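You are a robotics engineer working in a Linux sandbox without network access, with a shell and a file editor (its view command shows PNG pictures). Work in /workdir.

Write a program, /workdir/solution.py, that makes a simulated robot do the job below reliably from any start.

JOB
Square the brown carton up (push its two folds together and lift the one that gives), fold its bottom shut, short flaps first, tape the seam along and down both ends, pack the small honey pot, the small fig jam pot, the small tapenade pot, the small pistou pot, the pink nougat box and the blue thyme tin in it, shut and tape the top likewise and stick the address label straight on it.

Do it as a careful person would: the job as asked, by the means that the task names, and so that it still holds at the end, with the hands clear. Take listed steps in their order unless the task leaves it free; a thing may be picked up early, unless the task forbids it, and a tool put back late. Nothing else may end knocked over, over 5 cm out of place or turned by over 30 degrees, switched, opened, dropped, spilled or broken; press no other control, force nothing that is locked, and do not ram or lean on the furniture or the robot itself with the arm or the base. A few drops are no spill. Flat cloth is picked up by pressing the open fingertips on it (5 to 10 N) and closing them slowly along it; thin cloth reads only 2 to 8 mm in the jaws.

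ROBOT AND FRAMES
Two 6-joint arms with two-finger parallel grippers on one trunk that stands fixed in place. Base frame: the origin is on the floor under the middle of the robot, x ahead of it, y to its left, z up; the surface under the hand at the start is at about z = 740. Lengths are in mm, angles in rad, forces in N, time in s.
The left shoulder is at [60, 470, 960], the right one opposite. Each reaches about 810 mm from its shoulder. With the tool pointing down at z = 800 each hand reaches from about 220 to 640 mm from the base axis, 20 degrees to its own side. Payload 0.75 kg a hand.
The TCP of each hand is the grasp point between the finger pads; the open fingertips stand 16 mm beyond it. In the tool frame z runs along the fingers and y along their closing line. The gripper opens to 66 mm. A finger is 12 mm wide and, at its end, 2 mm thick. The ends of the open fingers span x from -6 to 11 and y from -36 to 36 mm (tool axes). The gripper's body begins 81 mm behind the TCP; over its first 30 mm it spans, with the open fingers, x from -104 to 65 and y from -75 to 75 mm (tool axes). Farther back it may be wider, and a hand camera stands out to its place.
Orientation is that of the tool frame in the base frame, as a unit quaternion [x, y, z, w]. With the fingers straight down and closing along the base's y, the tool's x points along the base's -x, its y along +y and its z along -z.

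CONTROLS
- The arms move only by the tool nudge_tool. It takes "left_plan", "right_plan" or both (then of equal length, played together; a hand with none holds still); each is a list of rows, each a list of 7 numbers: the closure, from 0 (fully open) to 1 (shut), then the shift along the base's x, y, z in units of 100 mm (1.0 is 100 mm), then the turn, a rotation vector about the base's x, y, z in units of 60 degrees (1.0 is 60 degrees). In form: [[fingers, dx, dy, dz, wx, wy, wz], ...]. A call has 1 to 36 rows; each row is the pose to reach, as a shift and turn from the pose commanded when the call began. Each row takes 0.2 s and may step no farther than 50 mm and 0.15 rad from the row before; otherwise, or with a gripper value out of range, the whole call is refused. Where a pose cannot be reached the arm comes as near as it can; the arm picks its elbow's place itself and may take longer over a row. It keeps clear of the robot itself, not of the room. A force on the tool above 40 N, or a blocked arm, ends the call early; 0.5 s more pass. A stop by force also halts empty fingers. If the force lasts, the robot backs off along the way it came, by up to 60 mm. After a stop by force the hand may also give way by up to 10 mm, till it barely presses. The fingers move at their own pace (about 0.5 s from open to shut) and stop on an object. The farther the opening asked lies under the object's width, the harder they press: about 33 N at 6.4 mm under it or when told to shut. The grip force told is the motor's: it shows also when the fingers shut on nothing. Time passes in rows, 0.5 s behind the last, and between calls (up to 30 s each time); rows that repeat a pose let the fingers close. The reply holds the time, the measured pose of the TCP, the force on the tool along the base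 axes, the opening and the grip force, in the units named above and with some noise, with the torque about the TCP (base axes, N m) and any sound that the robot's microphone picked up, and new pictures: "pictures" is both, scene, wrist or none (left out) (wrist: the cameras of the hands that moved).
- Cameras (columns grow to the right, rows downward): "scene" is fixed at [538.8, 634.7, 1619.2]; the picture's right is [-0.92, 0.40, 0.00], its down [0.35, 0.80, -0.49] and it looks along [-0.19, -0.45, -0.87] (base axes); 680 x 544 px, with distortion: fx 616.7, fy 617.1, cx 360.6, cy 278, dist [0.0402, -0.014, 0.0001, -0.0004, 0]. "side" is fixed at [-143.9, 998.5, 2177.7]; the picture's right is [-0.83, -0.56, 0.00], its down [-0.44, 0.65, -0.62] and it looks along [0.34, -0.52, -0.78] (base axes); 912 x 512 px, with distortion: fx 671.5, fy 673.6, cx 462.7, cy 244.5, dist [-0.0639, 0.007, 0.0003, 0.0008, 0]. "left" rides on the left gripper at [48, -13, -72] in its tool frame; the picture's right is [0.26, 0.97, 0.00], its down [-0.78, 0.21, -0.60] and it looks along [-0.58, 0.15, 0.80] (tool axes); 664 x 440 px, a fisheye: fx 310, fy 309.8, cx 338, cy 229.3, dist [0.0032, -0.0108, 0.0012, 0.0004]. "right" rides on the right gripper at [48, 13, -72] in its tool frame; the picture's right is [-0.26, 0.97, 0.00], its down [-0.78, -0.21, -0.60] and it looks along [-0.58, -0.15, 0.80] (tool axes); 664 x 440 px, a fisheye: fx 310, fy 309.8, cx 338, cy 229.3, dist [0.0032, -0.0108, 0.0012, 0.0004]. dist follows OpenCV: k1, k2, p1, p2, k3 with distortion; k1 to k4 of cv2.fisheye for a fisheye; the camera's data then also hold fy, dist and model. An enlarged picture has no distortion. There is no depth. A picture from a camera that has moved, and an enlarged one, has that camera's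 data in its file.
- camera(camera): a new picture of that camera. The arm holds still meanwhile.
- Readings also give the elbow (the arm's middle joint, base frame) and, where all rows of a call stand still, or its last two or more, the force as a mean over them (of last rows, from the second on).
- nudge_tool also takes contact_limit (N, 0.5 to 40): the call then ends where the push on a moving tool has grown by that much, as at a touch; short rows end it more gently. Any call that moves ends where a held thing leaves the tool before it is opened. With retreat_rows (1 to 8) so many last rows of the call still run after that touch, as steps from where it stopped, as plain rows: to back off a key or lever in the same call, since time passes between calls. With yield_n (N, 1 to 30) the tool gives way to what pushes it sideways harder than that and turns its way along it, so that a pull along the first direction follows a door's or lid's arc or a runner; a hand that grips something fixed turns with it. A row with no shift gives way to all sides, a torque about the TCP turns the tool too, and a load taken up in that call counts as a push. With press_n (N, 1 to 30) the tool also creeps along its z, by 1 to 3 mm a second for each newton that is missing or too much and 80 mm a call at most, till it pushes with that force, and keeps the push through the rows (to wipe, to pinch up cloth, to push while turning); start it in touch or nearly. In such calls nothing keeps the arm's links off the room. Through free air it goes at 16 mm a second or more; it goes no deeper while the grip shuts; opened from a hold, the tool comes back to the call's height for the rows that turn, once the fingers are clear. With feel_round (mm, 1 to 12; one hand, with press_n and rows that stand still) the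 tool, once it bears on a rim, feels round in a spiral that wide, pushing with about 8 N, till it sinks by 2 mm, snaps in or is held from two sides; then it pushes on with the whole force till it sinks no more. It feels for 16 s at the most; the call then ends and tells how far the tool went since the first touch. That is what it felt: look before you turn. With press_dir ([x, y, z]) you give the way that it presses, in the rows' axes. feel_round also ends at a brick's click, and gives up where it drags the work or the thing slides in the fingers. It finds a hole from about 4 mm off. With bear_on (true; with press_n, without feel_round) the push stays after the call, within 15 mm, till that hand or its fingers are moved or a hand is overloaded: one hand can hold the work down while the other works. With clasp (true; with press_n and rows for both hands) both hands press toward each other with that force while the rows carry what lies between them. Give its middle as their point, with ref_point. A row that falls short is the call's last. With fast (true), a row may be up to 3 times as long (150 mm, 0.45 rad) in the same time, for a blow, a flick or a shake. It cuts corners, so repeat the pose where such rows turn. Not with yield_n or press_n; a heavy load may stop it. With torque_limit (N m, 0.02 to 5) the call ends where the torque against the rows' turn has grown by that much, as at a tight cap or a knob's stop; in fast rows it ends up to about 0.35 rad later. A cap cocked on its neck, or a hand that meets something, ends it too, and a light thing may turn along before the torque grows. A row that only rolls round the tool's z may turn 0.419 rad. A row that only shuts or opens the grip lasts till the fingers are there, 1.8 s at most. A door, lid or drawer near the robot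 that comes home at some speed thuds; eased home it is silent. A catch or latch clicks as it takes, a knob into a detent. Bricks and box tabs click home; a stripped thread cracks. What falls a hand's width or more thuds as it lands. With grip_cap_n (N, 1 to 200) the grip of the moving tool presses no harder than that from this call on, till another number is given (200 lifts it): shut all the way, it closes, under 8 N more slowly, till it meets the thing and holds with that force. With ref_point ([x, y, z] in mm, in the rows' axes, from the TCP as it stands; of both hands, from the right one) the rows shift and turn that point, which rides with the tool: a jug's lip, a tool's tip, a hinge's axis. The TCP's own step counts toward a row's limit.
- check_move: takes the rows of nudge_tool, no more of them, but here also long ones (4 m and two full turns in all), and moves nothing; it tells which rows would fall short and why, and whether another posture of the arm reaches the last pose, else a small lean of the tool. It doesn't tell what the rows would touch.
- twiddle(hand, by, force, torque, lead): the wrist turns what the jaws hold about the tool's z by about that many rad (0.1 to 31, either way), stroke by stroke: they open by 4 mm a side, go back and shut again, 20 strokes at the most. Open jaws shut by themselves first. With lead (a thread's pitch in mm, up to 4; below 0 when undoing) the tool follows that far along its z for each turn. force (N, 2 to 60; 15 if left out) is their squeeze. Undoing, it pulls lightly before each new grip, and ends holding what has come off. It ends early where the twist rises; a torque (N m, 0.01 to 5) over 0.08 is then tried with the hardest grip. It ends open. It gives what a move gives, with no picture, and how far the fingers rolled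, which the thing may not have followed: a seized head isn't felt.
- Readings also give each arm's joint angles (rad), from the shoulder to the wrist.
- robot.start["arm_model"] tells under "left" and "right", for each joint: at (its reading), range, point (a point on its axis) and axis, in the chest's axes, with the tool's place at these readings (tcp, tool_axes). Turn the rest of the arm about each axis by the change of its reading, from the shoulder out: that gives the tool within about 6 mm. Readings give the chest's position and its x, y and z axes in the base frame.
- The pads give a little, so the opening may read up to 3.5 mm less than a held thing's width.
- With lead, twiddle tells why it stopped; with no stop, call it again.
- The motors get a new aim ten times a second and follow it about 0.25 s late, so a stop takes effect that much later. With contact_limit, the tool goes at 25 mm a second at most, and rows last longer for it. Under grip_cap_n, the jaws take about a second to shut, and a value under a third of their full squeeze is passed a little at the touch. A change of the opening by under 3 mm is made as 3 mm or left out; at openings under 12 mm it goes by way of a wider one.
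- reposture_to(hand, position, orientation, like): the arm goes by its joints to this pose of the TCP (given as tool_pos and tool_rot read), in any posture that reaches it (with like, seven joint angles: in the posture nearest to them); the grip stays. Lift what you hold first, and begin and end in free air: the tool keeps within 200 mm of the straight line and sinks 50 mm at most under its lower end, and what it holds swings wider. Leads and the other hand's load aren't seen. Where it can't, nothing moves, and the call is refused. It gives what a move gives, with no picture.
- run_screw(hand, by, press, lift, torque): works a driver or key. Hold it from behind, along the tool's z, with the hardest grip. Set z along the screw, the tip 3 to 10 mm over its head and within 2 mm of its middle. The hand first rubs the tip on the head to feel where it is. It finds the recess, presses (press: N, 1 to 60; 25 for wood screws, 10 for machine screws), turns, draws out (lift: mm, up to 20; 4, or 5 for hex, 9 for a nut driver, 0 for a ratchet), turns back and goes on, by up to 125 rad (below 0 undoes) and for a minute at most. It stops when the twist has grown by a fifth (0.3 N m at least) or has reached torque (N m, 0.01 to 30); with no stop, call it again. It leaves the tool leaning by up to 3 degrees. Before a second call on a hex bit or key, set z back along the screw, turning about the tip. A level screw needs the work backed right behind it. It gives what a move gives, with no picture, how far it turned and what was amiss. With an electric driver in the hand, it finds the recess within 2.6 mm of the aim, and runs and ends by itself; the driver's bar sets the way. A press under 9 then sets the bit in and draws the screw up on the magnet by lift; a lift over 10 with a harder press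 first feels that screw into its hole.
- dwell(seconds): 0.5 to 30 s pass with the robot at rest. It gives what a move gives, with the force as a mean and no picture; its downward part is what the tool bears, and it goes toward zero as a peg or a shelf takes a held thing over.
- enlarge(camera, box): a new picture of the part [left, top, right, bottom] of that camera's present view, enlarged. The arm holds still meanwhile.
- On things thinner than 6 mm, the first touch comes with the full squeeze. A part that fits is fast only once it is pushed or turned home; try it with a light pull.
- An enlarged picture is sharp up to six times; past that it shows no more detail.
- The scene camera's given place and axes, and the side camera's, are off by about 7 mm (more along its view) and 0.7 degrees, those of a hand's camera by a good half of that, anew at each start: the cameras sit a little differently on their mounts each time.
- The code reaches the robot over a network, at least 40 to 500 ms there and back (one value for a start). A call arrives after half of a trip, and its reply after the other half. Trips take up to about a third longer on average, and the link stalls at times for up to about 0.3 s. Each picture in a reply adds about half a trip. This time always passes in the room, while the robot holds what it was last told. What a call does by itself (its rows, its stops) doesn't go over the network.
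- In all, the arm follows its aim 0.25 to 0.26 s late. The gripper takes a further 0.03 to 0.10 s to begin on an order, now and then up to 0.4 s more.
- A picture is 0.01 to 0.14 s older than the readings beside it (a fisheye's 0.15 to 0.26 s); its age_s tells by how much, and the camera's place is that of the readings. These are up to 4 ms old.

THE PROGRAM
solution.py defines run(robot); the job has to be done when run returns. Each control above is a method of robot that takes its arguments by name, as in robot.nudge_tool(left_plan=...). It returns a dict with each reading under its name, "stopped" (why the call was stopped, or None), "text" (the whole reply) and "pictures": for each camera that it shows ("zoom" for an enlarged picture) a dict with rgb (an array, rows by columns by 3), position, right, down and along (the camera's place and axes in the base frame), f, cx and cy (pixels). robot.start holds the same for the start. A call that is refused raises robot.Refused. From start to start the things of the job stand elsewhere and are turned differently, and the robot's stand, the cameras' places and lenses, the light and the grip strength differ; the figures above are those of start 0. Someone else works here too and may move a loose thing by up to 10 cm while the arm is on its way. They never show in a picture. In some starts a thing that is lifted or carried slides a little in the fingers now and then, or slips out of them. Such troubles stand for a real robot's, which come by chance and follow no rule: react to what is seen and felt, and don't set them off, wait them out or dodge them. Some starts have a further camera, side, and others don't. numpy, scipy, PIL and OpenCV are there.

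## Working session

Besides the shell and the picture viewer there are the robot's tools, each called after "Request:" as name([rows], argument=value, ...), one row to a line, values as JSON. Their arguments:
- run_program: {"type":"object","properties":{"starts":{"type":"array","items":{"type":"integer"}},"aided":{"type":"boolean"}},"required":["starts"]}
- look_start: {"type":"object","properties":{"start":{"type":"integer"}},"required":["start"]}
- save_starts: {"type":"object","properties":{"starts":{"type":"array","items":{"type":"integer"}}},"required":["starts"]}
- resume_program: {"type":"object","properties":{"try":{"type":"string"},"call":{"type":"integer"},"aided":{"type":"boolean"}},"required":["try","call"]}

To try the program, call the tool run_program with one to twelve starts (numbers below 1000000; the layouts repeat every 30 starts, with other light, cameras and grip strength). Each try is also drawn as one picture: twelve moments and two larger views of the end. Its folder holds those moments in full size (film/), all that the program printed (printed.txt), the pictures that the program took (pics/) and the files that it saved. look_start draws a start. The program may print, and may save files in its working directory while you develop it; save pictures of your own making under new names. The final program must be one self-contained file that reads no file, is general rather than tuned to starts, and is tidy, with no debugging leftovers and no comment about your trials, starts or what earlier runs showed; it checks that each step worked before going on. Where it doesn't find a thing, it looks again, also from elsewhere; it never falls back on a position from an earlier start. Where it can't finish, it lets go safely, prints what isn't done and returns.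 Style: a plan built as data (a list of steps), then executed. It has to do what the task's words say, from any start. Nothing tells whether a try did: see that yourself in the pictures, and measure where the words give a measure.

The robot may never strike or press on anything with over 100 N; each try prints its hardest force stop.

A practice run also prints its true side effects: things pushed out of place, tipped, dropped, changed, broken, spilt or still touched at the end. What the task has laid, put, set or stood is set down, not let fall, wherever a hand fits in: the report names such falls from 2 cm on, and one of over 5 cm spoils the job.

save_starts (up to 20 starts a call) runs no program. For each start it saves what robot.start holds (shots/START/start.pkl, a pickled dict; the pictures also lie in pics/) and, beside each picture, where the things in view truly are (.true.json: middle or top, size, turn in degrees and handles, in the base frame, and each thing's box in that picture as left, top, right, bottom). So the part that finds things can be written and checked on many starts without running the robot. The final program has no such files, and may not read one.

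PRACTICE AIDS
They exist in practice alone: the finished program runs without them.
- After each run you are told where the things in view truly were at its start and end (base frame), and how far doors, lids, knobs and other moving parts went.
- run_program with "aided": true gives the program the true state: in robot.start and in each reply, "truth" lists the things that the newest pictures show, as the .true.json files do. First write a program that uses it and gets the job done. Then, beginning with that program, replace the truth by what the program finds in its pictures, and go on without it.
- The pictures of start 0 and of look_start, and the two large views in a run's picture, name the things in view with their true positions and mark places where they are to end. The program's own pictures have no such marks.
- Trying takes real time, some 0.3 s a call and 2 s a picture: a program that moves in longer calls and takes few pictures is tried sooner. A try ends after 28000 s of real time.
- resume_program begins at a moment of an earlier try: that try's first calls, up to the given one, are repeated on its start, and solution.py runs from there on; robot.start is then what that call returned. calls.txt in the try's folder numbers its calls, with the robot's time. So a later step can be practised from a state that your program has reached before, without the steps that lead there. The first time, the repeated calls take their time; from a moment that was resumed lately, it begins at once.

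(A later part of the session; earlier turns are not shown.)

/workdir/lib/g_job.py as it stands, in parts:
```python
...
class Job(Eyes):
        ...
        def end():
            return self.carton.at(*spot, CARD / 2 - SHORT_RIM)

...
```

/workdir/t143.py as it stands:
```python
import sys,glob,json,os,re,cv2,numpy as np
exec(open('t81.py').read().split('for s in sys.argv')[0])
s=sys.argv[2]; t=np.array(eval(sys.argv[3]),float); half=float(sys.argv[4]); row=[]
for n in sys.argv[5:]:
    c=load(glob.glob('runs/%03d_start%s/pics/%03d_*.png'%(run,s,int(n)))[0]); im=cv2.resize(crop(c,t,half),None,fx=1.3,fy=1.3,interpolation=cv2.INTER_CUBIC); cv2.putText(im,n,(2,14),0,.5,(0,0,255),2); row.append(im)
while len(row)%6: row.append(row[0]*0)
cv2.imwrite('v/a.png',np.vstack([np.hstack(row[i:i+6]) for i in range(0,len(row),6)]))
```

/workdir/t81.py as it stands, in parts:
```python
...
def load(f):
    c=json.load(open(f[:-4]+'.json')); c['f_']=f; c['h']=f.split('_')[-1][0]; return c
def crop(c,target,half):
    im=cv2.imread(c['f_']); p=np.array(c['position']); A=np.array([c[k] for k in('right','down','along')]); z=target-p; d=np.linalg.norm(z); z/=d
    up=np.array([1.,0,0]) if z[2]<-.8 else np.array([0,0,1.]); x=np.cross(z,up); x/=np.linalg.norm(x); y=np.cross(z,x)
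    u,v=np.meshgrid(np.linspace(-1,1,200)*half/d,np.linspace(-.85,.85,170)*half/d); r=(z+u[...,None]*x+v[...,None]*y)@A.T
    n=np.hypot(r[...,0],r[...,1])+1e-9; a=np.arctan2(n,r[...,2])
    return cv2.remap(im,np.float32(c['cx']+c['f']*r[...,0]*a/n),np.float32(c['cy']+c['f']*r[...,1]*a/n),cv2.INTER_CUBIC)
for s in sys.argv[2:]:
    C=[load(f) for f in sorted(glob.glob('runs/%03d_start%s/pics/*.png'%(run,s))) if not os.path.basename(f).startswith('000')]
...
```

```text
truly, at the start (base frame, mm): brown carton middle [403.0, 68.0, 742.0], turned -86.0 degrees; small honey pot middle [315.0, 296.0, 769.0], turned 104.0 degrees; brown carton inside top [364.0, 65.0, 838.0], turned -86.0 degrees; small fig jam pot middle [294.0, 381.0, 769.0], turned 104.0 degrees; small tapenade pot middle [395.0, 315.0, 769.0], turned 104.0 degrees; small pistou pot middle [374.0, 401.0, 769.0], turned 104.0 degrees; pink nougat box middle [475.0, 335.0, 762.0], turned 104.0 degrees; blue thyme tin middle [454.0, 420.0, 765.0], turned 104.0 degrees; address label middle [450.0, -292.0, 815.0], turned -103.0 degrees; brown carton left bottom flap middle [313.0, 72.0, 749.0], turned to 0.0 degrees (shut 90.0, open 0.0); brown carton front bottom flap middle [309.0, 61.0, 742.0], turned to 0.0 degrees (shut 90.0, open 0.0); brown carton left wall middle [402.0, 78.0, 749.0], turned to 2.0 degrees (shut 90.0, open 0.0); preserves board middle [384.0, 358.0, 744.0], turned 104.0 degrees; brown carton back bottom flap middle [323.0, -128.0, 752.0], turned to 0.0 degrees (shut 90.0, open 0.0); brown carton back wall middle [417.0, -121.0, 752.0], turned to 178.0 degrees (shut 90.0, open 0.0); brown carton left top flap middle [492.0, 85.0, 749.0], turned to 0.0 degrees (shut 90.0, open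 0.0)
truly, at the end (base frame, mm): brown carton middle [402.0, 61.0, 787.0], turned 0.0 degrees; small honey pot middle [472.0, -74.0, 768.0], turned 23.0 degrees; small fig jam pot middle [471.0, -7.0, 768.0], turned 64.0 degrees; small tapenade pot middle [412.0, -69.0, 768.0], turned -3.0 degrees; small pistou pot middle [419.0, 3.0, 768.0], turned 106.0 degrees; pink nougat box middle [342.0, -64.0, 761.0], turned -91.0 degrees; blue thyme tin middle [346.0, -6.0, 764.0], turned 90.0 degrees; address label middle [405.0, 3.0, 835.0], turned -91.0 degrees; preserves board middle [384.0, 358.0, 744.0], turned 104.0 degrees; label feeder middle [478.0, -299.0, 777.0], turned -103.0 degrees; red tape gun middle [428.0, -448.0, 769.0], turned 0.0 degrees; brown carton back wall middle [406.0, -133.0, 787.0], turned to 91.9 degrees (shut 90.0, open 0.0); brown carton back top flap middle [407.0, -85.0, 833.0], turned to 90.1 degrees (shut 90.0, open 0.0); brown carton left top flap middle [345.0, -34.0, 829.0], turned to 90.0 degrees (shut 90.0, open 0.0); brown carton front top flap middle [401.0, 12.0, 833.0], turned to 90.2 degrees (shut 90.0, open 0.0); brown carton right top flap middle [463.0, -38.0, 829.0], turned to 90.0 degrees (shut 90.0, open 0.0)
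truly, parts that move: brown carton left bottom flap turns from 90 (shut) to 0 (open) degrees: 0 at the start, 0 to 123.6 on the way, 89.8 at the end; brown carton front bottom flap turns from 90 (shut) to 0 (open) degrees: 0 at the start, -1.5 to 90.4 on the way, 90 at the end; brown carton left wall turns from 90 (shut) to 0 (open) degrees: 2 at the start, 2 to 135 on the way, 88.1 at the end; brown carton back bottom flap turns from 90 (shut) to 0 (open) degrees: 0 at the start, 0 to 90.3 on the way, 90 at the end; brown carton back wall turns from 90 (shut) to 0 (open) degrees: 178 at the start, 45 to 178 on the way, 91.9 at the end; brown carton left top flap turns from 90 (shut) to 0 (open) degrees: 0 at the start, 0 to 106.2 on the way, 90 at the end; brown carton right bottom flap turns from 90 (shut) to 0 (open) degrees: -0 at the start, -0 to 124.4 on the way, 89.8 at the end; brown carton back top flap turns from 90 (shut) to 0 (open) degrees: 0 at the start, -0.9 to 90.3 on the way, 90.1 at the end
Could not pack the tapenade pot: the tapenade pot is not where it was.
The carton is packed, taped and labelled.

start 12025: the program ran to its end; ended at 1036 s after 563 calls; force stops 0; side effects: none; picture: runs/141_start12025/film.png
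truly, at the start (base frame, mm): brown carton middle [408.0, 107.0, 742.0], turned -75.0 degrees; small honey pot middle [357.0, 478.0, 769.0], turned 1.0 degrees; brown carton inside top [370.0, 97.0, 838.0], turned -75.0 degrees; small fig jam pot middle [445.0, 479.0, 769.0], turned 1.0 degrees; small tapenade pot middle [358.0, 396.0, 769.0], turned 1.0 degrees; small pistou pot middle [446.0, 397.0, 769.0], turned 1.0 degrees; pink nougat box middle [360.0, 314.0, 762.0], turned 1.0 degrees; blue thyme tin middle [448.0, 315.0, 765.0], turned 1.0 degrees; address label middle [509.0, -304.0, 815.0], turned -92.0 degrees; brown carton back bottom flap middle [367.0, -100.0, 752.0], turned to 0.0 degrees (shut 90.0, open 0.0); brown carton left bottom flap middle [319.0, 94.0, 749.0], turned to 0.0 degrees (shut 90.0, open 0.0); brown carton front bottom flap middle [318.0, 83.0, 742.0], turned to 0.0 degrees (shut 90.0, open 0.0); brown carton back wall middle [457.0, -76.0, 752.0], turned to 178.0 degrees (shut 90.0, open 0.0); brown carton left wall middle [406.0, 117.0, 749.0], turned to 2.0 degrees (shut 90.0, open 0.0); preserves board middle [402.0, 397.0, 744.0], turned 1.0 degrees; brown carton back top flap middle [548.0, -52.0, 752.0], turned to 0.0 degrees (shut 90.0, open 0.0)
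truly, at the end (base frame, mm): brown carton middle [394.0, 66.0, 787.0], turned 1.0 degrees; small honey pot middle [469.0, -68.0, 768.0], turned -120.0 degrees; brown carton inside top [395.0, -31.0, 748.0], turned 1.0 degrees; small fig jam pot middle [467.0, 0.0, 768.0], turned -58.0 degrees; small tapenade pot middle [406.0, -69.0, 768.0], turned 16.0 degrees; small pistou pot middle [406.0, 6.0, 768.0], turned -37.0 degrees; pink nougat box middle [340.0, -64.0, 761.0], turned -89.0 degrees; blue thyme tin middle [339.0, -5.0, 764.0], turned -90.0 degrees; address label middle [399.0, 7.0, 835.0], turned -89.0 degrees; preserves board middle [402.0, 397.0, 744.0], turned 1.0 degrees; red tape gun middle [447.0, -456.0, 769.0], turned 1.0 degrees; label feeder middle [537.0, -304.0, 777.0], turned -92.0 degrees; brown carton back wall middle [403.0, -128.0, 787.0], turned to 92.0 degrees (shut 90.0, open 0.0); brown carton back top flap middle [402.0, -80.0, 833.0], turned to 90.2 degrees (shut 90.0, open 0.0); brown carton left top flap middle [339.0, -30.0, 829.0], turned to 90.0 degrees (shut 90.0, open 0.0); brown carton front top flap middle [394.0, 18.0, 833.0], turned to 90.2 degrees (shut 90.0, open 0.0)
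truly, parts that move: brown carton back bottom flap turns from 90 (shut) to 0 (open) degrees: 0 at the start, -0.1 to 90.3 on the way, 90 at the end; brown carton left bottom flap turns from 90 (shut) to 0 (open) degrees: 0 at the start, 0 to 126.4 on the way, 89.8 at the end; brown carton front bottom flap turns from 90 (shut) to 0 (open) degrees: 0 at the start, -1.7 to 90.3 on the way, 90 at the end; brown carton back wall turns from 90 (shut) to 0 (open) degrees: 178 at the start, 45 to 178 on the way, 92 at the end; brown carton left wall turns from 90 (shut) to 0 (open) degrees: 2 at the start, 2 to 135 on the way, 88 at the end; brown carton back top flap turns from 90 (shut) to 0 (open) degrees: 0 at the start, -0.3 to 90.3 on the way, 90.2 at the end; brown carton left top flap turns from 90 (shut) to 0 (open) degrees: 0 at the start, 0 to 105 on the way, 90 at the end; brown carton right bottom flap turns from 90 (shut) to 0 (open) degrees: -0 at the start, -0 to 124.1 on the way, 89.8 at the end
The carton is packed, taped and labelled.

start 12026: the program ran to its end; ended at 1240 s after 644 calls; force stops 0; side effects: none; picture: runs/141_start12026/film.png
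truly, at the start (base frame, mm): brown carton middle [391.0, 127.0, 742.0], turned -91.0 degrees; small honey pot middle [510.0, 495.0, 769.0], turned -41.0 degrees; brown carton inside top [351.0, 128.0, 838.0], turned -91.0 degrees; small fig jam pot middle [577.0, 437.0, 769.0], turned -41.0 degrees; small tapenade pot middle [457.0, 433.0, 769.0], turned -41.0 degrees; small pistou pot middle [523.0, 375.0, 769.0], turned -41.0 degrees; pink nougat box middle [403.0, 371.0, 762.0], turned -41.0 degrees; blue thyme tin middle [470.0, 313.0, 765.0], turned -41.0 degrees; address label middle [487.0, -255.0, 815.0], turned -87.0 degrees; brown carton back wall middle [388.0, -63.0, 752.0], turned to 178.0 degrees (shut 90.0, open 0.0); brown carton back bottom flap middle [294.0, -61.0, 752.0], turned to 0.0 degrees (shut 90.0, open 0.0); brown carton right bottom flap middle [298.0, -71.0, 745.0], turned to -0.0 degrees (shut 90.0, open 0.0); brown carton left wall middle [391.0, 137.0, 749.0], turned to 2.0 degrees (shut 90.0, open 0.0); brown carton left bottom flap middle [301.0, 139.0, 749.0], turned to 0.0 degrees (shut 90.0, open 0.0); brown carton back top flap middle [482.0, -64.0, 752.0], turned to 0.0 degrees (shut 90.0, open 0.0); brown carton front bottom flap middle [297.0, 129.0, 742.0], turned to 0.0 degrees (shut 90.0, open 0.0)
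truly, at the end (base frame, mm): brown carton middle [399.0, 63.0, 787.0], turned 0.0 degrees; small honey pot middle [473.0, -69.0, 768.0], turned -121.0 degrees; small fig jam pot middle [470.0, 1.0, 768.0], turned -39.0 degrees; small tapenade pot middle [410.0, -72.0, 768.0], turned 2.0 degrees; small pistou pot middle [412.0, 5.0, 768.0], turned -39.0 degrees; pink nougat box middle [335.0, -60.0, 761.0], turned -90.0 degrees; blue thyme tin middle [337.0, -4.0, 764.0], turned -91.0 degrees; address label middle [400.0, 6.0, 835.0], turned -89.0 degrees; red tape gun middle [429.0, -399.0, 769.0], turned -2.0 degrees; label feeder middle [515.0, -254.0, 777.0], turned -87.0 degrees; preserves board middle [490.0, 404.0, 744.0], turned -41.0 degrees; brown carton back wall middle [403.0, -130.0, 787.0], turned to 91.0 degrees (shut 90.0, open 0.0); brown carton back top flap middle [402.0, -82.0, 833.0], turned to 90.1 degrees (shut 90.0, open 0.0); brown carton left top flap middle [342.0, -33.0, 829.0], turned to 90.0 degrees (shut 90.0, open 0.0); brown carton front top flap middle [399.0, 15.0, 833.0], turned to 90.2 degrees (shut 90.0, open 0.0); brown carton back bottom flap middle [402.0, -82.0, 742.0], turned to 90.0 degrees (shut 90.0, open 0.0)
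truly, parts that move: brown carton back wall turns from 90 (shut) to 0 (open) degrees: 178 at the start, 45 to 178 on the way, 91 at the end; brown carton back bottom flap turns from 90 (shut) to 0 (open) degrees: 0 at the start, 0 to 90.3 on the way, 90 at the end; brown carton right bottom flap turns from 90 (shut) to 0 (open) degrees: -0 at the start, -0 to 123 on the way, 89.8 at the end; brown carton left wall turns from 90 (shut) to 0 (open) degrees: 2 at the start, 2 to 135 on the way, 89 at the end; brown carton left bottom flap turns from 90 (shut) to 0 (open) degrees: 0 at the start, 0 to 124 on the way, 89.8 at the end; brown carton back top flap turns from 90 (shut) to 0 (open) degrees: 0 at the start, -0.7 to 90.3 on the way, 90.1 at the end; brown carton front bottom flap turns from 90 (shut) to 0 (open) degrees: 0 at the start, -2.5 to 90.4 on the way, 90 at the end; brown carton right top flap turns from 90 (shut) to 0 (open) degrees: -0 at the start, -0 to 110.8 on the way, 90 at the end
Could not tape the bottom: the tape (far) is not to be seen.
The carton is packed, taped and labelled.

start 12027: the program ran to its end; ended at 1089 s after 569 calls; force stops 0; side effects: none; picture: runs/141_start12027/film.png
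truly, at the start (base frame, mm): brown carton middle [398.0, 152.0, 742.0], turned -67.0 degrees; small honey pot middle [430.0, 390.0, 769.0], turned 105.0 degrees; brown carton inside top [361.0, 136.0, 838.0], turned -67.0 degrees; small fig jam pot middle [407.0, 475.0, 769.0], turned 105.0 degrees; small tapenade pot middle [509.0, 411.0, 769.0], turned 105.0 degrees; small pistou pot middle [487.0, 496.0, 769.0], turned 105.0 degrees; pink nougat box middle [589.0, 432.0, 762.0], turned 105.0 degrees; blue thyme tin middle [566.0, 517.0, 765.0], turned 105.0 degrees; address label middle [492.0, -265.0, 815.0], turned -90.0 degrees; brown carton back bottom flap middle [384.0, -60.0, 752.0], turned to 0.0 degrees (shut 90.0, open 0.0); brown carton right bottom flap middle [392.0, -67.0, 745.0], turned to -0.0 degrees (shut 90.0, open 0.0); brown carton back wall middle [471.0, -23.0, 752.0], turned to 178.0 degrees (shut 90.0, open 0.0); brown carton right wall middle [475.0, -33.0, 745.0], turned to 2.0 degrees (shut 90.0, open 0.0); brown carton left bottom flap middle [311.0, 126.0, 749.0], turned to 0.0 degrees (shut 90.0, open 0.0); brown carton front bottom flap middle [311.0, 116.0, 742.0], turned to 0.0 degrees (shut 90.0, open 0.0); brown carton left wall middle [394.0, 161.0, 749.0], turned to 2.0 degrees (shut 90.0, open 0.0)
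truly, at the end (base frame, mm): brown carton middle [403.0, 64.0, 787.0], turned 1.0 degrees; small honey pot middle [476.0, -66.0, 768.0], turned 25.0 degrees; brown carton inside top [404.0, -33.0, 748.0], turned 1.0 degrees; small fig jam pot middle [475.0, 1.0, 768.0], turned 84.0 degrees; small tapenade pot middle [415.0, -73.0, 768.0], turned 14.0 degrees; small pistou pot middle [418.0, 7.0, 768.0], turned 107.0 degrees; pink nougat box middle [346.0, -63.0, 761.0], turned -89.0 degrees; blue thyme tin middle [347.0, -7.0, 764.0], turned 91.0 degrees; address label middle [410.0, 6.0, 835.0], turned -89.0 degrees; red tape gun middle [445.0, -397.0, 769.0], turned 1.0 degrees; label feeder middle [520.0, -265.0, 777.0], turned -90.0 degrees; brown carton back wall middle [412.0, -130.0, 787.0], turned to 91.9 degrees (shut 90.0, open 0.0); brown carton back top flap middle [411.0, -81.0, 833.0], turned to 90.1 degrees (shut 90.0, open 0.0); preserves board middle [498.0, 453.0, 744.0], turned 105.0 degrees; brown carton left top flap middle [349.0, -32.0, 829.0], turned to 90.0 degrees (shut 90.0, open 0.0); brown carton front top flap middle [403.0, 16.0, 833.0], turned to 90.2 degrees (shut 90.0, open 0.0)
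truly, parts that move: brown carton back bottom flap turns from 90 (shut) to 0 (open) degrees: 0 at the start, 0 to 90.3 on the way, 90 at the end; brown carton right bottom flap turns from 90 (shut) to 0 (open) degrees: -0 at the start, -0 to 122.2 on the way, 89.8 at the end; brown carton back wall turns from 90 (shut) to 0 (open) degrees: 178 at the start, 45 to 178 on the way, 91.9 at the end; brown carton right wall turns from 90 (shut) to 0 (open) degrees: 2 at the start, 2 to 135 on the way, 88.1 at the end; brown carton left bottom flap turns from 90 (shut) to 0 (open) degrees: 0 at the start, 0 to 125.6 on the way, 89.8 at the end; brown carton front bottom flap turns from 90 (shut) to 0 (open) degrees: 0 at the start, -1.9 to 90.3 on the way, 90 at the end; brown carton left wall turns from 90 (shut) to 0 (open) degrees: 2 at the start, 2 to 135 on the way, 88.1 at the end; brown carton left top flap turns from 90 (shut) to 0 (open) degrees: 0 at the start, 0 to 105.6 on the way, 90 at the end
The carton is packed, taped and labelled.

start 12028: the program ran to its end; ended at 1052 s after 581 calls; force stops 0; side effects: none; picture: runs/141_start12028/film.png
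truly, at the start (base frame, mm): brown carton middle [350.0, 33.0, 742.0], turned -63.0 degrees; small honey pot middle [415.0, 289.0, 769.0], turned 150.0 degrees; brown carton inside top [314.0, 16.0, 838.0], turned -63.0 degrees; small fig jam pot middle [339.0, 333.0, 769.0], turned 150.0 degrees; small tapenade pot middle [456.0, 360.0, 769.0], turned 150.0 degrees; small pistou pot middle [380.0, 404.0, 769.0], turned 150.0 degrees; pink nougat box middle [497.0, 431.0, 762.0], turned 150.0 degrees; blue thyme tin middle [421.0, 475.0, 765.0], turned 150.0 degrees; address label middle [467.0, -308.0, 815.0], turned -83.0 degrees; brown carton left bottom flap middle [265.0, 2.0, 749.0], turned to 0.0 degrees (shut 90.0, open 0.0); brown carton left wall middle [345.0, 42.0, 749.0], turned to 2.0 degrees (shut 90.0, open 0.0); brown carton front bottom flap middle [266.0, -9.0, 742.0], turned to 0.0 degrees (shut 90.0, open 0.0); brown carton left top flap middle [426.0, 83.0, 749.0], turned to 0.0 degrees (shut 90.0, open 0.0); brown carton front top flap middle [434.0, 75.0, 742.0], turned to 0.0 degrees (shut 90.0, open 0.0); brown carton back bottom flap middle [351.0, -179.0, 752.0], turned to 0.0 degrees (shut 90.0, open 0.0); brown carton back wall middle [435.0, -137.0, 752.0], turned to 178.0 degrees (shut 90.0, open 0.0)
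truly, at the end (base frame, mm): brown carton middle [398.0, 66.0, 787.0], turned 0.0 degrees; small honey pot middle [474.0, -68.0, 768.0], turned 131.0 degrees; brown carton inside top [399.0, -31.0, 748.0], turned 0.0 degrees; small fig jam pot middle [471.0, 0.0, 768.0], turned 150.0 degrees; small tapenade pot middle [413.0, -74.0, 768.0], turned -138.0 degrees; small pistou pot middle [412.0, 4.0, 768.0], turned 151.0 degrees; pink nougat box middle [339.0, -60.0, 761.0], turned -91.0 degrees; blue thyme tin middle [342.0, -6.0, 764.0], turned 90.0 degrees; address label middle [399.0, 7.0, 835.0], turned -90.0 degrees; red tape gun middle [379.0, -452.0, 769.0], turned 0.0 degrees; preserves board middle [418.0, 382.0, 744.0], turned 150.0 degrees; label feeder middle [495.0, -304.0, 777.0], turned -83.0 degrees; brown carton back wall middle [405.0, -128.0, 787.0], turned to 91.9 degrees (shut 90.0, open 0.0); brown carton back top flap middle [405.0, -80.0, 833.0], turned to 90.2 degrees (shut 90.0, open 0.0); brown carton left top flap middle [343.0, -30.0, 829.0], turned to 90.0 degrees (shut 90.0, open 0.0); brown carton front top flap middle [399.0, 18.0, 833.0], turned to 90.2 degrees (shut 90.0, open 0.0)
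truly, parts that move: brown carton left bottom flap turns from 90 (shut) to 0 (open) degrees: 0 at the start, 0 to 123.1 on the way, 89.8 at the end; brown carton left wall turns from 90 (shut) to 0 (open) degrees: 2 at the start, 2 to 135 on the way, 88.1 at the end; brown carton front bottom flap turns from 90 (shut) to 0 (open) degrees: 0 at the start, -1 to 90.3 on the way, 90 at the end; brown carton left top flap turns from 90 (shut) to 0 (open) degrees: 0 at the start, 0 to 106 on the way, 90 at the end; brown carton front top flap turns from 90 (shut) to 0 (open) degrees: 0 at the start, -13.9 to 90.3 on the way, 90.2 at the end; brown carton back bottom flap turns from 90 (shut) to 0 (open) degrees: 0 at the start, 0 to 90.3 on the way, 90 at the end; brown carton back wall turns from 90 (shut) to 0 (open) degrees: 178 at the start, 45 to 178 on the way, 91.9 at the end; brown carton back top flap turns from 90 (shut) to 0 (open) degrees: 0 at the start, -1 to 90.3 on the way, 90.2 at the end
Could not pack the nougat box: the nougat box is not where it was.
The carton is packed, taped and labelled.

start 12029: the program ran to its end; ended at 1181 s after 562 calls; force stops 0; side effects: none; picture: runs/141_start12029/film.png
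truly, at the start (base frame, mm): brown carton middle [394.0, 66.0, 742.0], turned -84.0 degrees; small honey pot middle [518.0, 346.0, 769.0], turned -147.0 degrees; brown carton inside top [354.0, 62.0, 838.0], turned -84.0 degrees; small fig jam pot middle [444.0, 298.0, 769.0], turned -147.0 degrees; small tapenade pot middle [473.0, 414.0, 769.0], turned -147.0 degrees; small pistou pot middle [399.0, 367.0, 769.0], turned -147.0 degrees; pink nougat box middle [429.0, 483.0, 762.0], turned -147.0 degrees; blue thyme tin middle [355.0, 436.0, 765.0], turned -147.0 degrees; address label middle [517.0, -299.0, 815.0], turned -92.0 degrees; brown carton left bottom flap middle [303.0, 66.0, 749.0], turned to 0.0 degrees (shut 90.0, open 0.0); brown carton left wall middle [392.0, 76.0, 749.0], turned to 2.0 degrees (shut 90.0, open 0.0); brown carton front bottom flap middle [300.0, 56.0, 742.0], turned to 0.0 degrees (shut 90.0, open 0.0); brown carton back wall middle [415.0, -122.0, 752.0], turned to 178.0 degrees (shut 90.0, open 0.0); brown carton back bottom flap middle [321.0, -133.0, 752.0], turned to 0.0 degrees (shut 90.0, open 0.0); brown carton left top flap middle [482.0, 86.0, 749.0], turned to 0.0 degrees (shut 90.0, open 0.0); brown carton right bottom flap middle [326.0, -142.0, 745.0], turned to -0.0 degrees (shut 90.0, open 0.0)
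truly, at the end (base frame, mm): brown carton middle [400.0, 67.0, 787.0], turned 1.0 degrees; small honey pot middle [476.0, -66.0, 768.0], turned 132.0 degrees; small fig jam pot middle [476.0, 3.0, 768.0], turned -126.0 degrees; small tapenade pot middle [418.0, -81.0, 768.0], turned -134.0 degrees; small pistou pot middle [415.0, 6.0, 768.0], turned -166.0 degrees; pink nougat box middle [343.0, -64.0, 761.0], turned -91.0 degrees; blue thyme tin middle [343.0, -2.0, 764.0], turned -89.0 degrees; address label middle [404.0, 8.0, 835.0], turned -89.0 degrees; red tape gun middle [417.0, -448.0, 769.0], turned -2.0 degrees; preserves board middle [436.0, 391.0, 744.0], turned -147.0 degrees; label feeder middle [545.0, -301.0, 777.0], turned -92.0 degrees; brown carton back wall middle [410.0, -126.0, 787.0], turned to 92.0 degrees (shut 90.0, open 0.0); brown carton back top flap middle [409.0, -78.0, 833.0], turned to 90.1 degrees (shut 90.0, open 0.0); brown carton left top flap middle [346.0, -29.0, 829.0], turned to 90.0 degrees (shut 90.0, open 0.0); brown carton front top flap middle [401.0, 19.0, 833.0], turned to 90.2 degrees (shut 90.0, open 0.0); brown carton right top flap middle [464.0, -30.0, 829.0], turned to 90.0 degrees (shut 90.0, open 0.0)
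truly, parts that move: brown carton left bottom flap turns from 90 (shut) to 0 (open) degrees: 0 at the start, 0 to 124.6 on the way, 89.8 at the end; brown carton left wall turns from 90 (shut) to 0 (open) degrees: 2 at the start, 2 to 135 on the way, 88 at the end; brown carton front bottom flap turns from 90 (shut) to 0 (open) degrees: 0 at the start, -1.6 to 90.4 on the way, 90 at the end; brown carton back wall turns from 90 (shut) to 0 (open) degrees: 178 at the start, 45 to 178 on the way, 92 at the end; brown carton back bottom flap turns from 90 (shut) to 0 (open) degrees: 0 at the start, -0.1 to 90.3 on the way, 90 at the end; brown carton left top flap turns from 90 (shut) to 0 (open) degrees: 0 at the start, 0 to 107.5 on the way, 90 at the end; brown carton right bottom flap turns from 90 (shut) to 0 (open) degrees: -0 at the start, -0 to 123.5 on the way, 89.8 at the end; brown carton back top flap turns from 90 (shut) to 0 (open) degrees: 0 at the start, -0.9 to 90.3 on the way, 90.1 at the end
The carton is packed, taped and labelled.
```

```bash
cd /workdir && export OMP_NUM_THREADS=1 && python3 t81.py 141 12020 12021 12022 12023 12024 12025 && cp v/a.png v/b.png && python3 t81.py 141 12026 12027 12028 12029 12002 12007
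```

```text
(no output)
```

View /workdir/v/b.png

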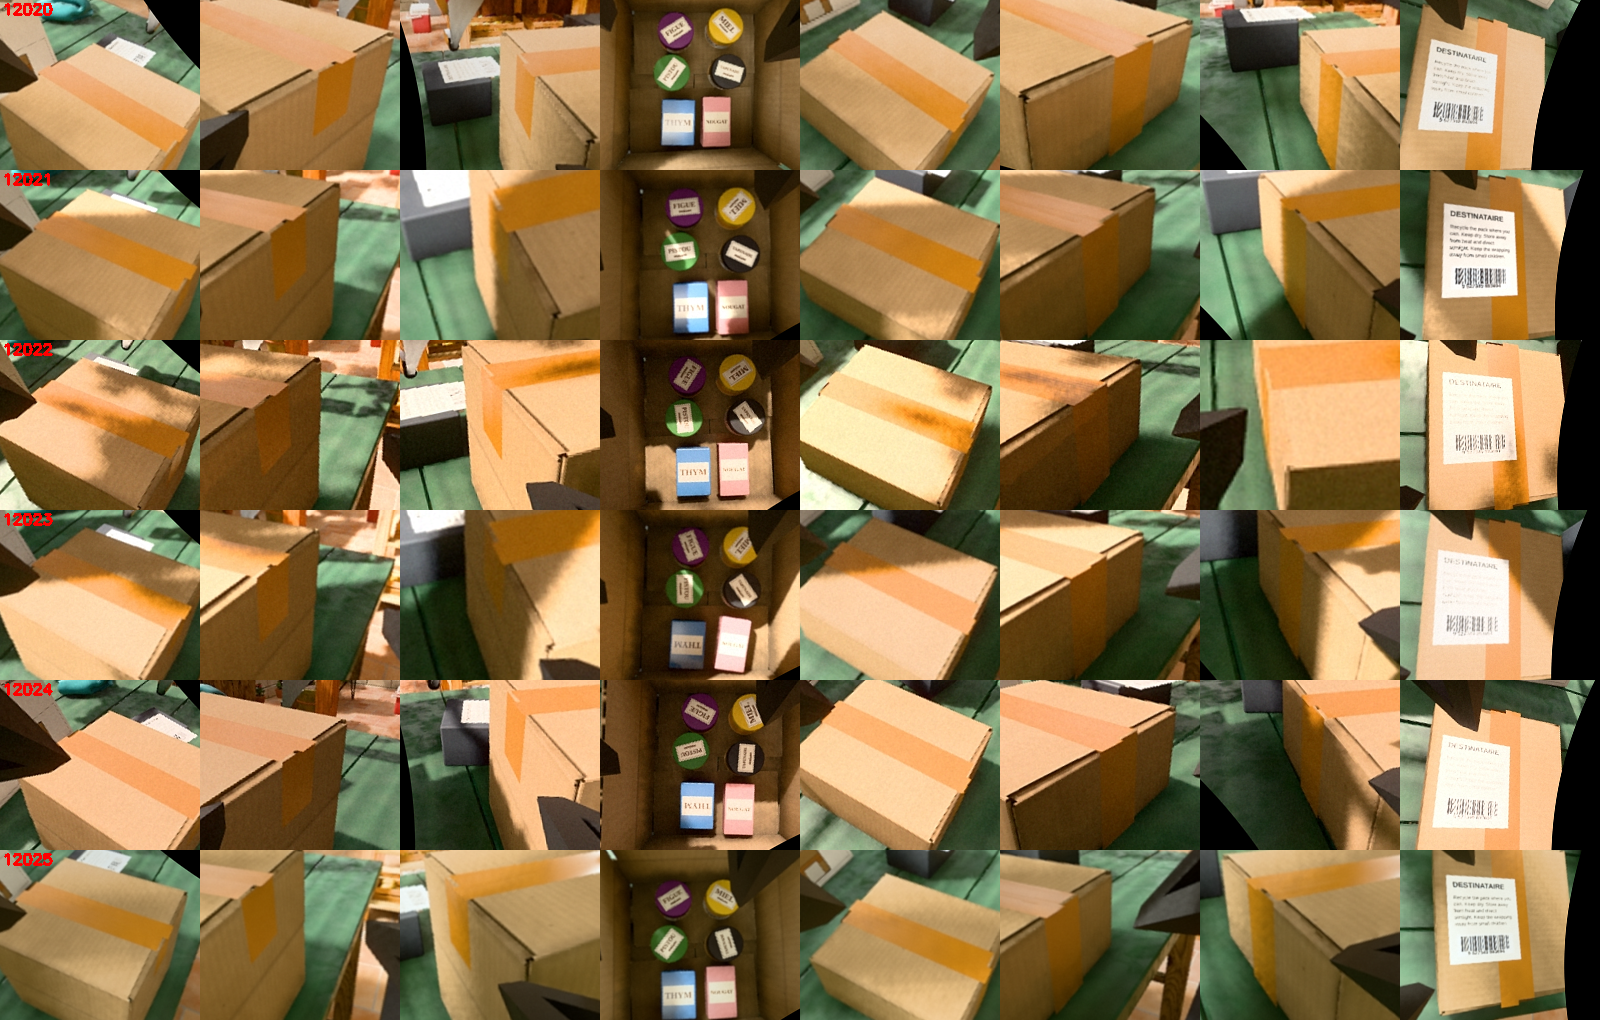

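View /workdir/v/a.png

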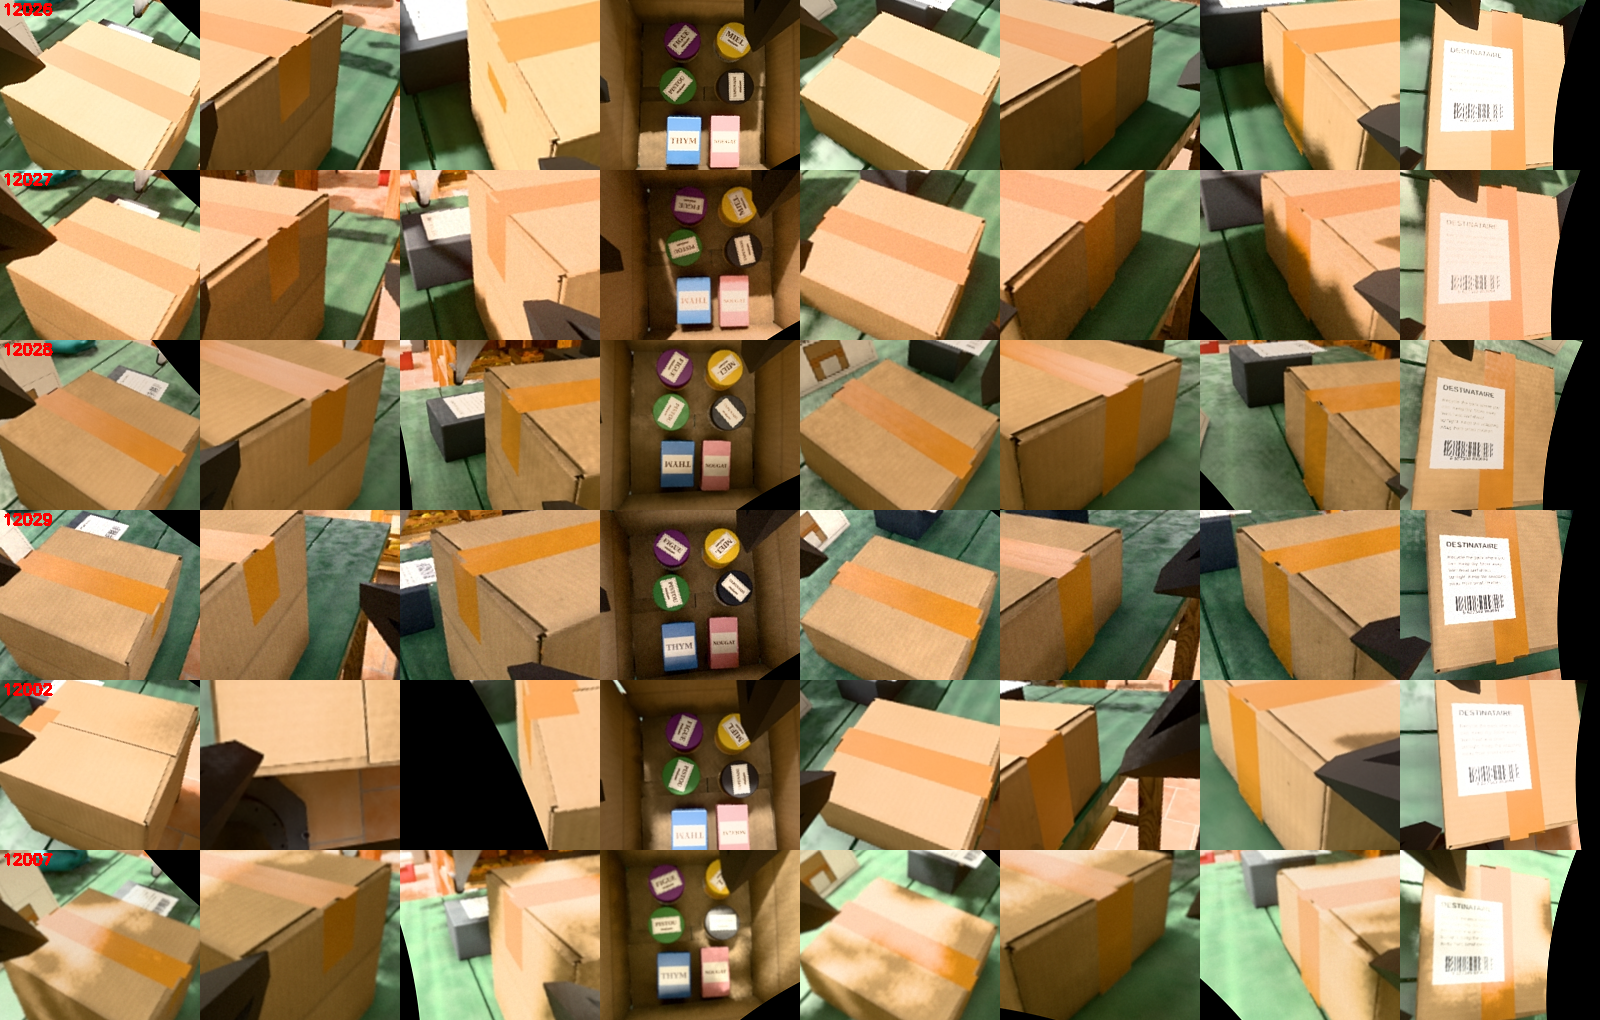

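```bash
cd /workdir && export OMP_NUM_THREADS=1 && cat > t154.py <<'E'
import sys,glob,json,os,re,cv2,numpy as np
sys.argv=['x','141']; exec(open('t81.py').read().split('for s in sys.argv')[0])
rows=[]
for s,which,mid in (('12026',1,np.array([397,-42,928.])),('12002',1,np.array([397,-42,928.])),('12022',-1,np.array([404,-30,833.]))):
    C=[load(f) for f in sorted(glob.glob('runs/141_start%s/pics/*.png'%s)) if not os.path.basename(f).startswith('000')]
    seq=''.join(c['h'] for c in C); M=[m for m in re.finditer('rr+(l{5,})',seq) if m.start()>15]
    print(s,seq,[(os.path.basename(C[m.start(1)]['f_'])[:3],len(m.group(1))) for m in M])
    m=M[which]; row=[]
    for c in C[m.start(1)+2:m.end(1)][:8]:
        x=c['position'][0]; t,h=(mid+[-108,0,-30],80) if x<mid[0]-150 and c['position'][2]<mid[2]+140 else (mid+[108,0,-30],80) if x>mid[0]+110 else (mid,135)
        im=crop(c,t,h); cv2.putText(im,s+' '+os.path.basename(c['f_'])[:3],(2,14),0,.5,(0,0,255),2); row.append(im)
    while len(row)<8: row.append(row[0]*0)
    rows.append(np.hstack(row))
cv2.imwrite('v/a.png',np.vstack(rows))
E
python3 t154.py
```

```text
12026 rrrrrrrrlllllllrrlrrllllrrrlllllllllllrrlllllllrllrllllllllllllllllllllllrrrlllllllrrll [('231', 11), ('316', 7), ('621', 7)]
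12002 rrrrrrrrlllllllrrllrrllllrrrllllllllllllrrlllllllrllllrlllllllllllllllllllllrrrllllllllrrll [('237', 12), ('327', 7), ('636', 8)]
12022 rrrrrrrrlllllllrrlrrllllrrrlllllllrllrlllllllllllllllllllllrrrlllllllllllrrll [('229', 7), ('537', 11)]
```

View /workdir/v/a.png

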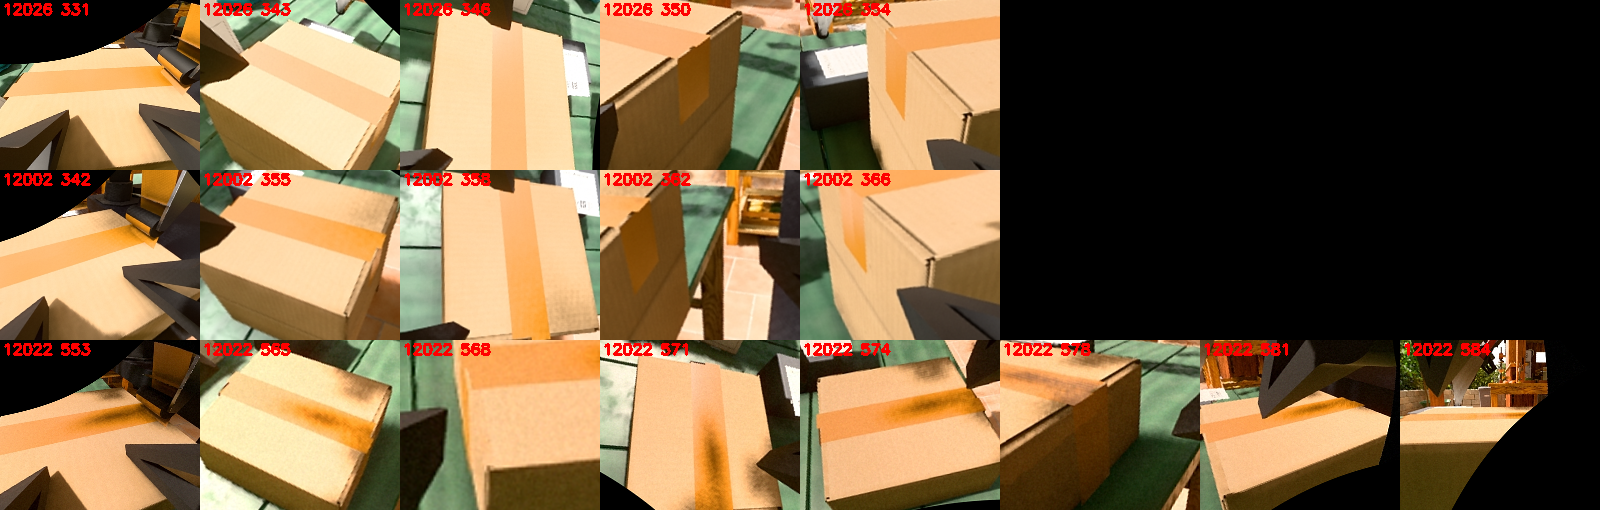

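```bash
cd /workdir && export OMP_NUM_THREADS=1 && ls runs/141_start12022/pics/*.png | tail -6; python3 t143.py 141 12022 '(514,-30,803)' 80 $(ls runs/141_start12022/pics/*.png | tail -5 | head -1 | xargs basename | cut -c1-3); cmp solution.py old/solution140.py && echo same; grep -n -E "open\(|truth|pickle|imwrite|import os|TODO|debug|start [0-9]" solution.py; grep -n "print(" solution.py
```

```text
runs/141_start12022/pics/584_left.png
runs/141_start12022/pics/587_left.png
runs/141_start12022/pics/596_right.png
runs/141_start12022/pics/600_right.png
runs/141_start12022/pics/613_left.png
runs/141_start12022/pics/629_left.png
same
1377:                print(f'Could not {title}: {trouble}.')
1394:                print(f'While letting go: {trouble}.')
2141:            print('Not done:', '; '.join(title for title, _, _ in PLAN[k:]))
2143:    print('The carton is packed, taped and labelled.')
```

View /workdir/v/a.png

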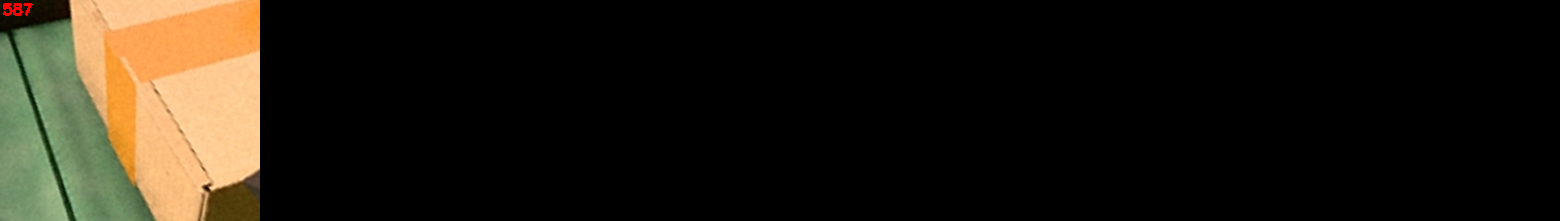

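```bash
cd /workdir && cmp solution.py old/solution140.py && python3 -m py_compile solution.py && ls -l solution.py
```

```text
-rw-r--r-- 1 agent agent 113228 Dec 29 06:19 solution.py
```

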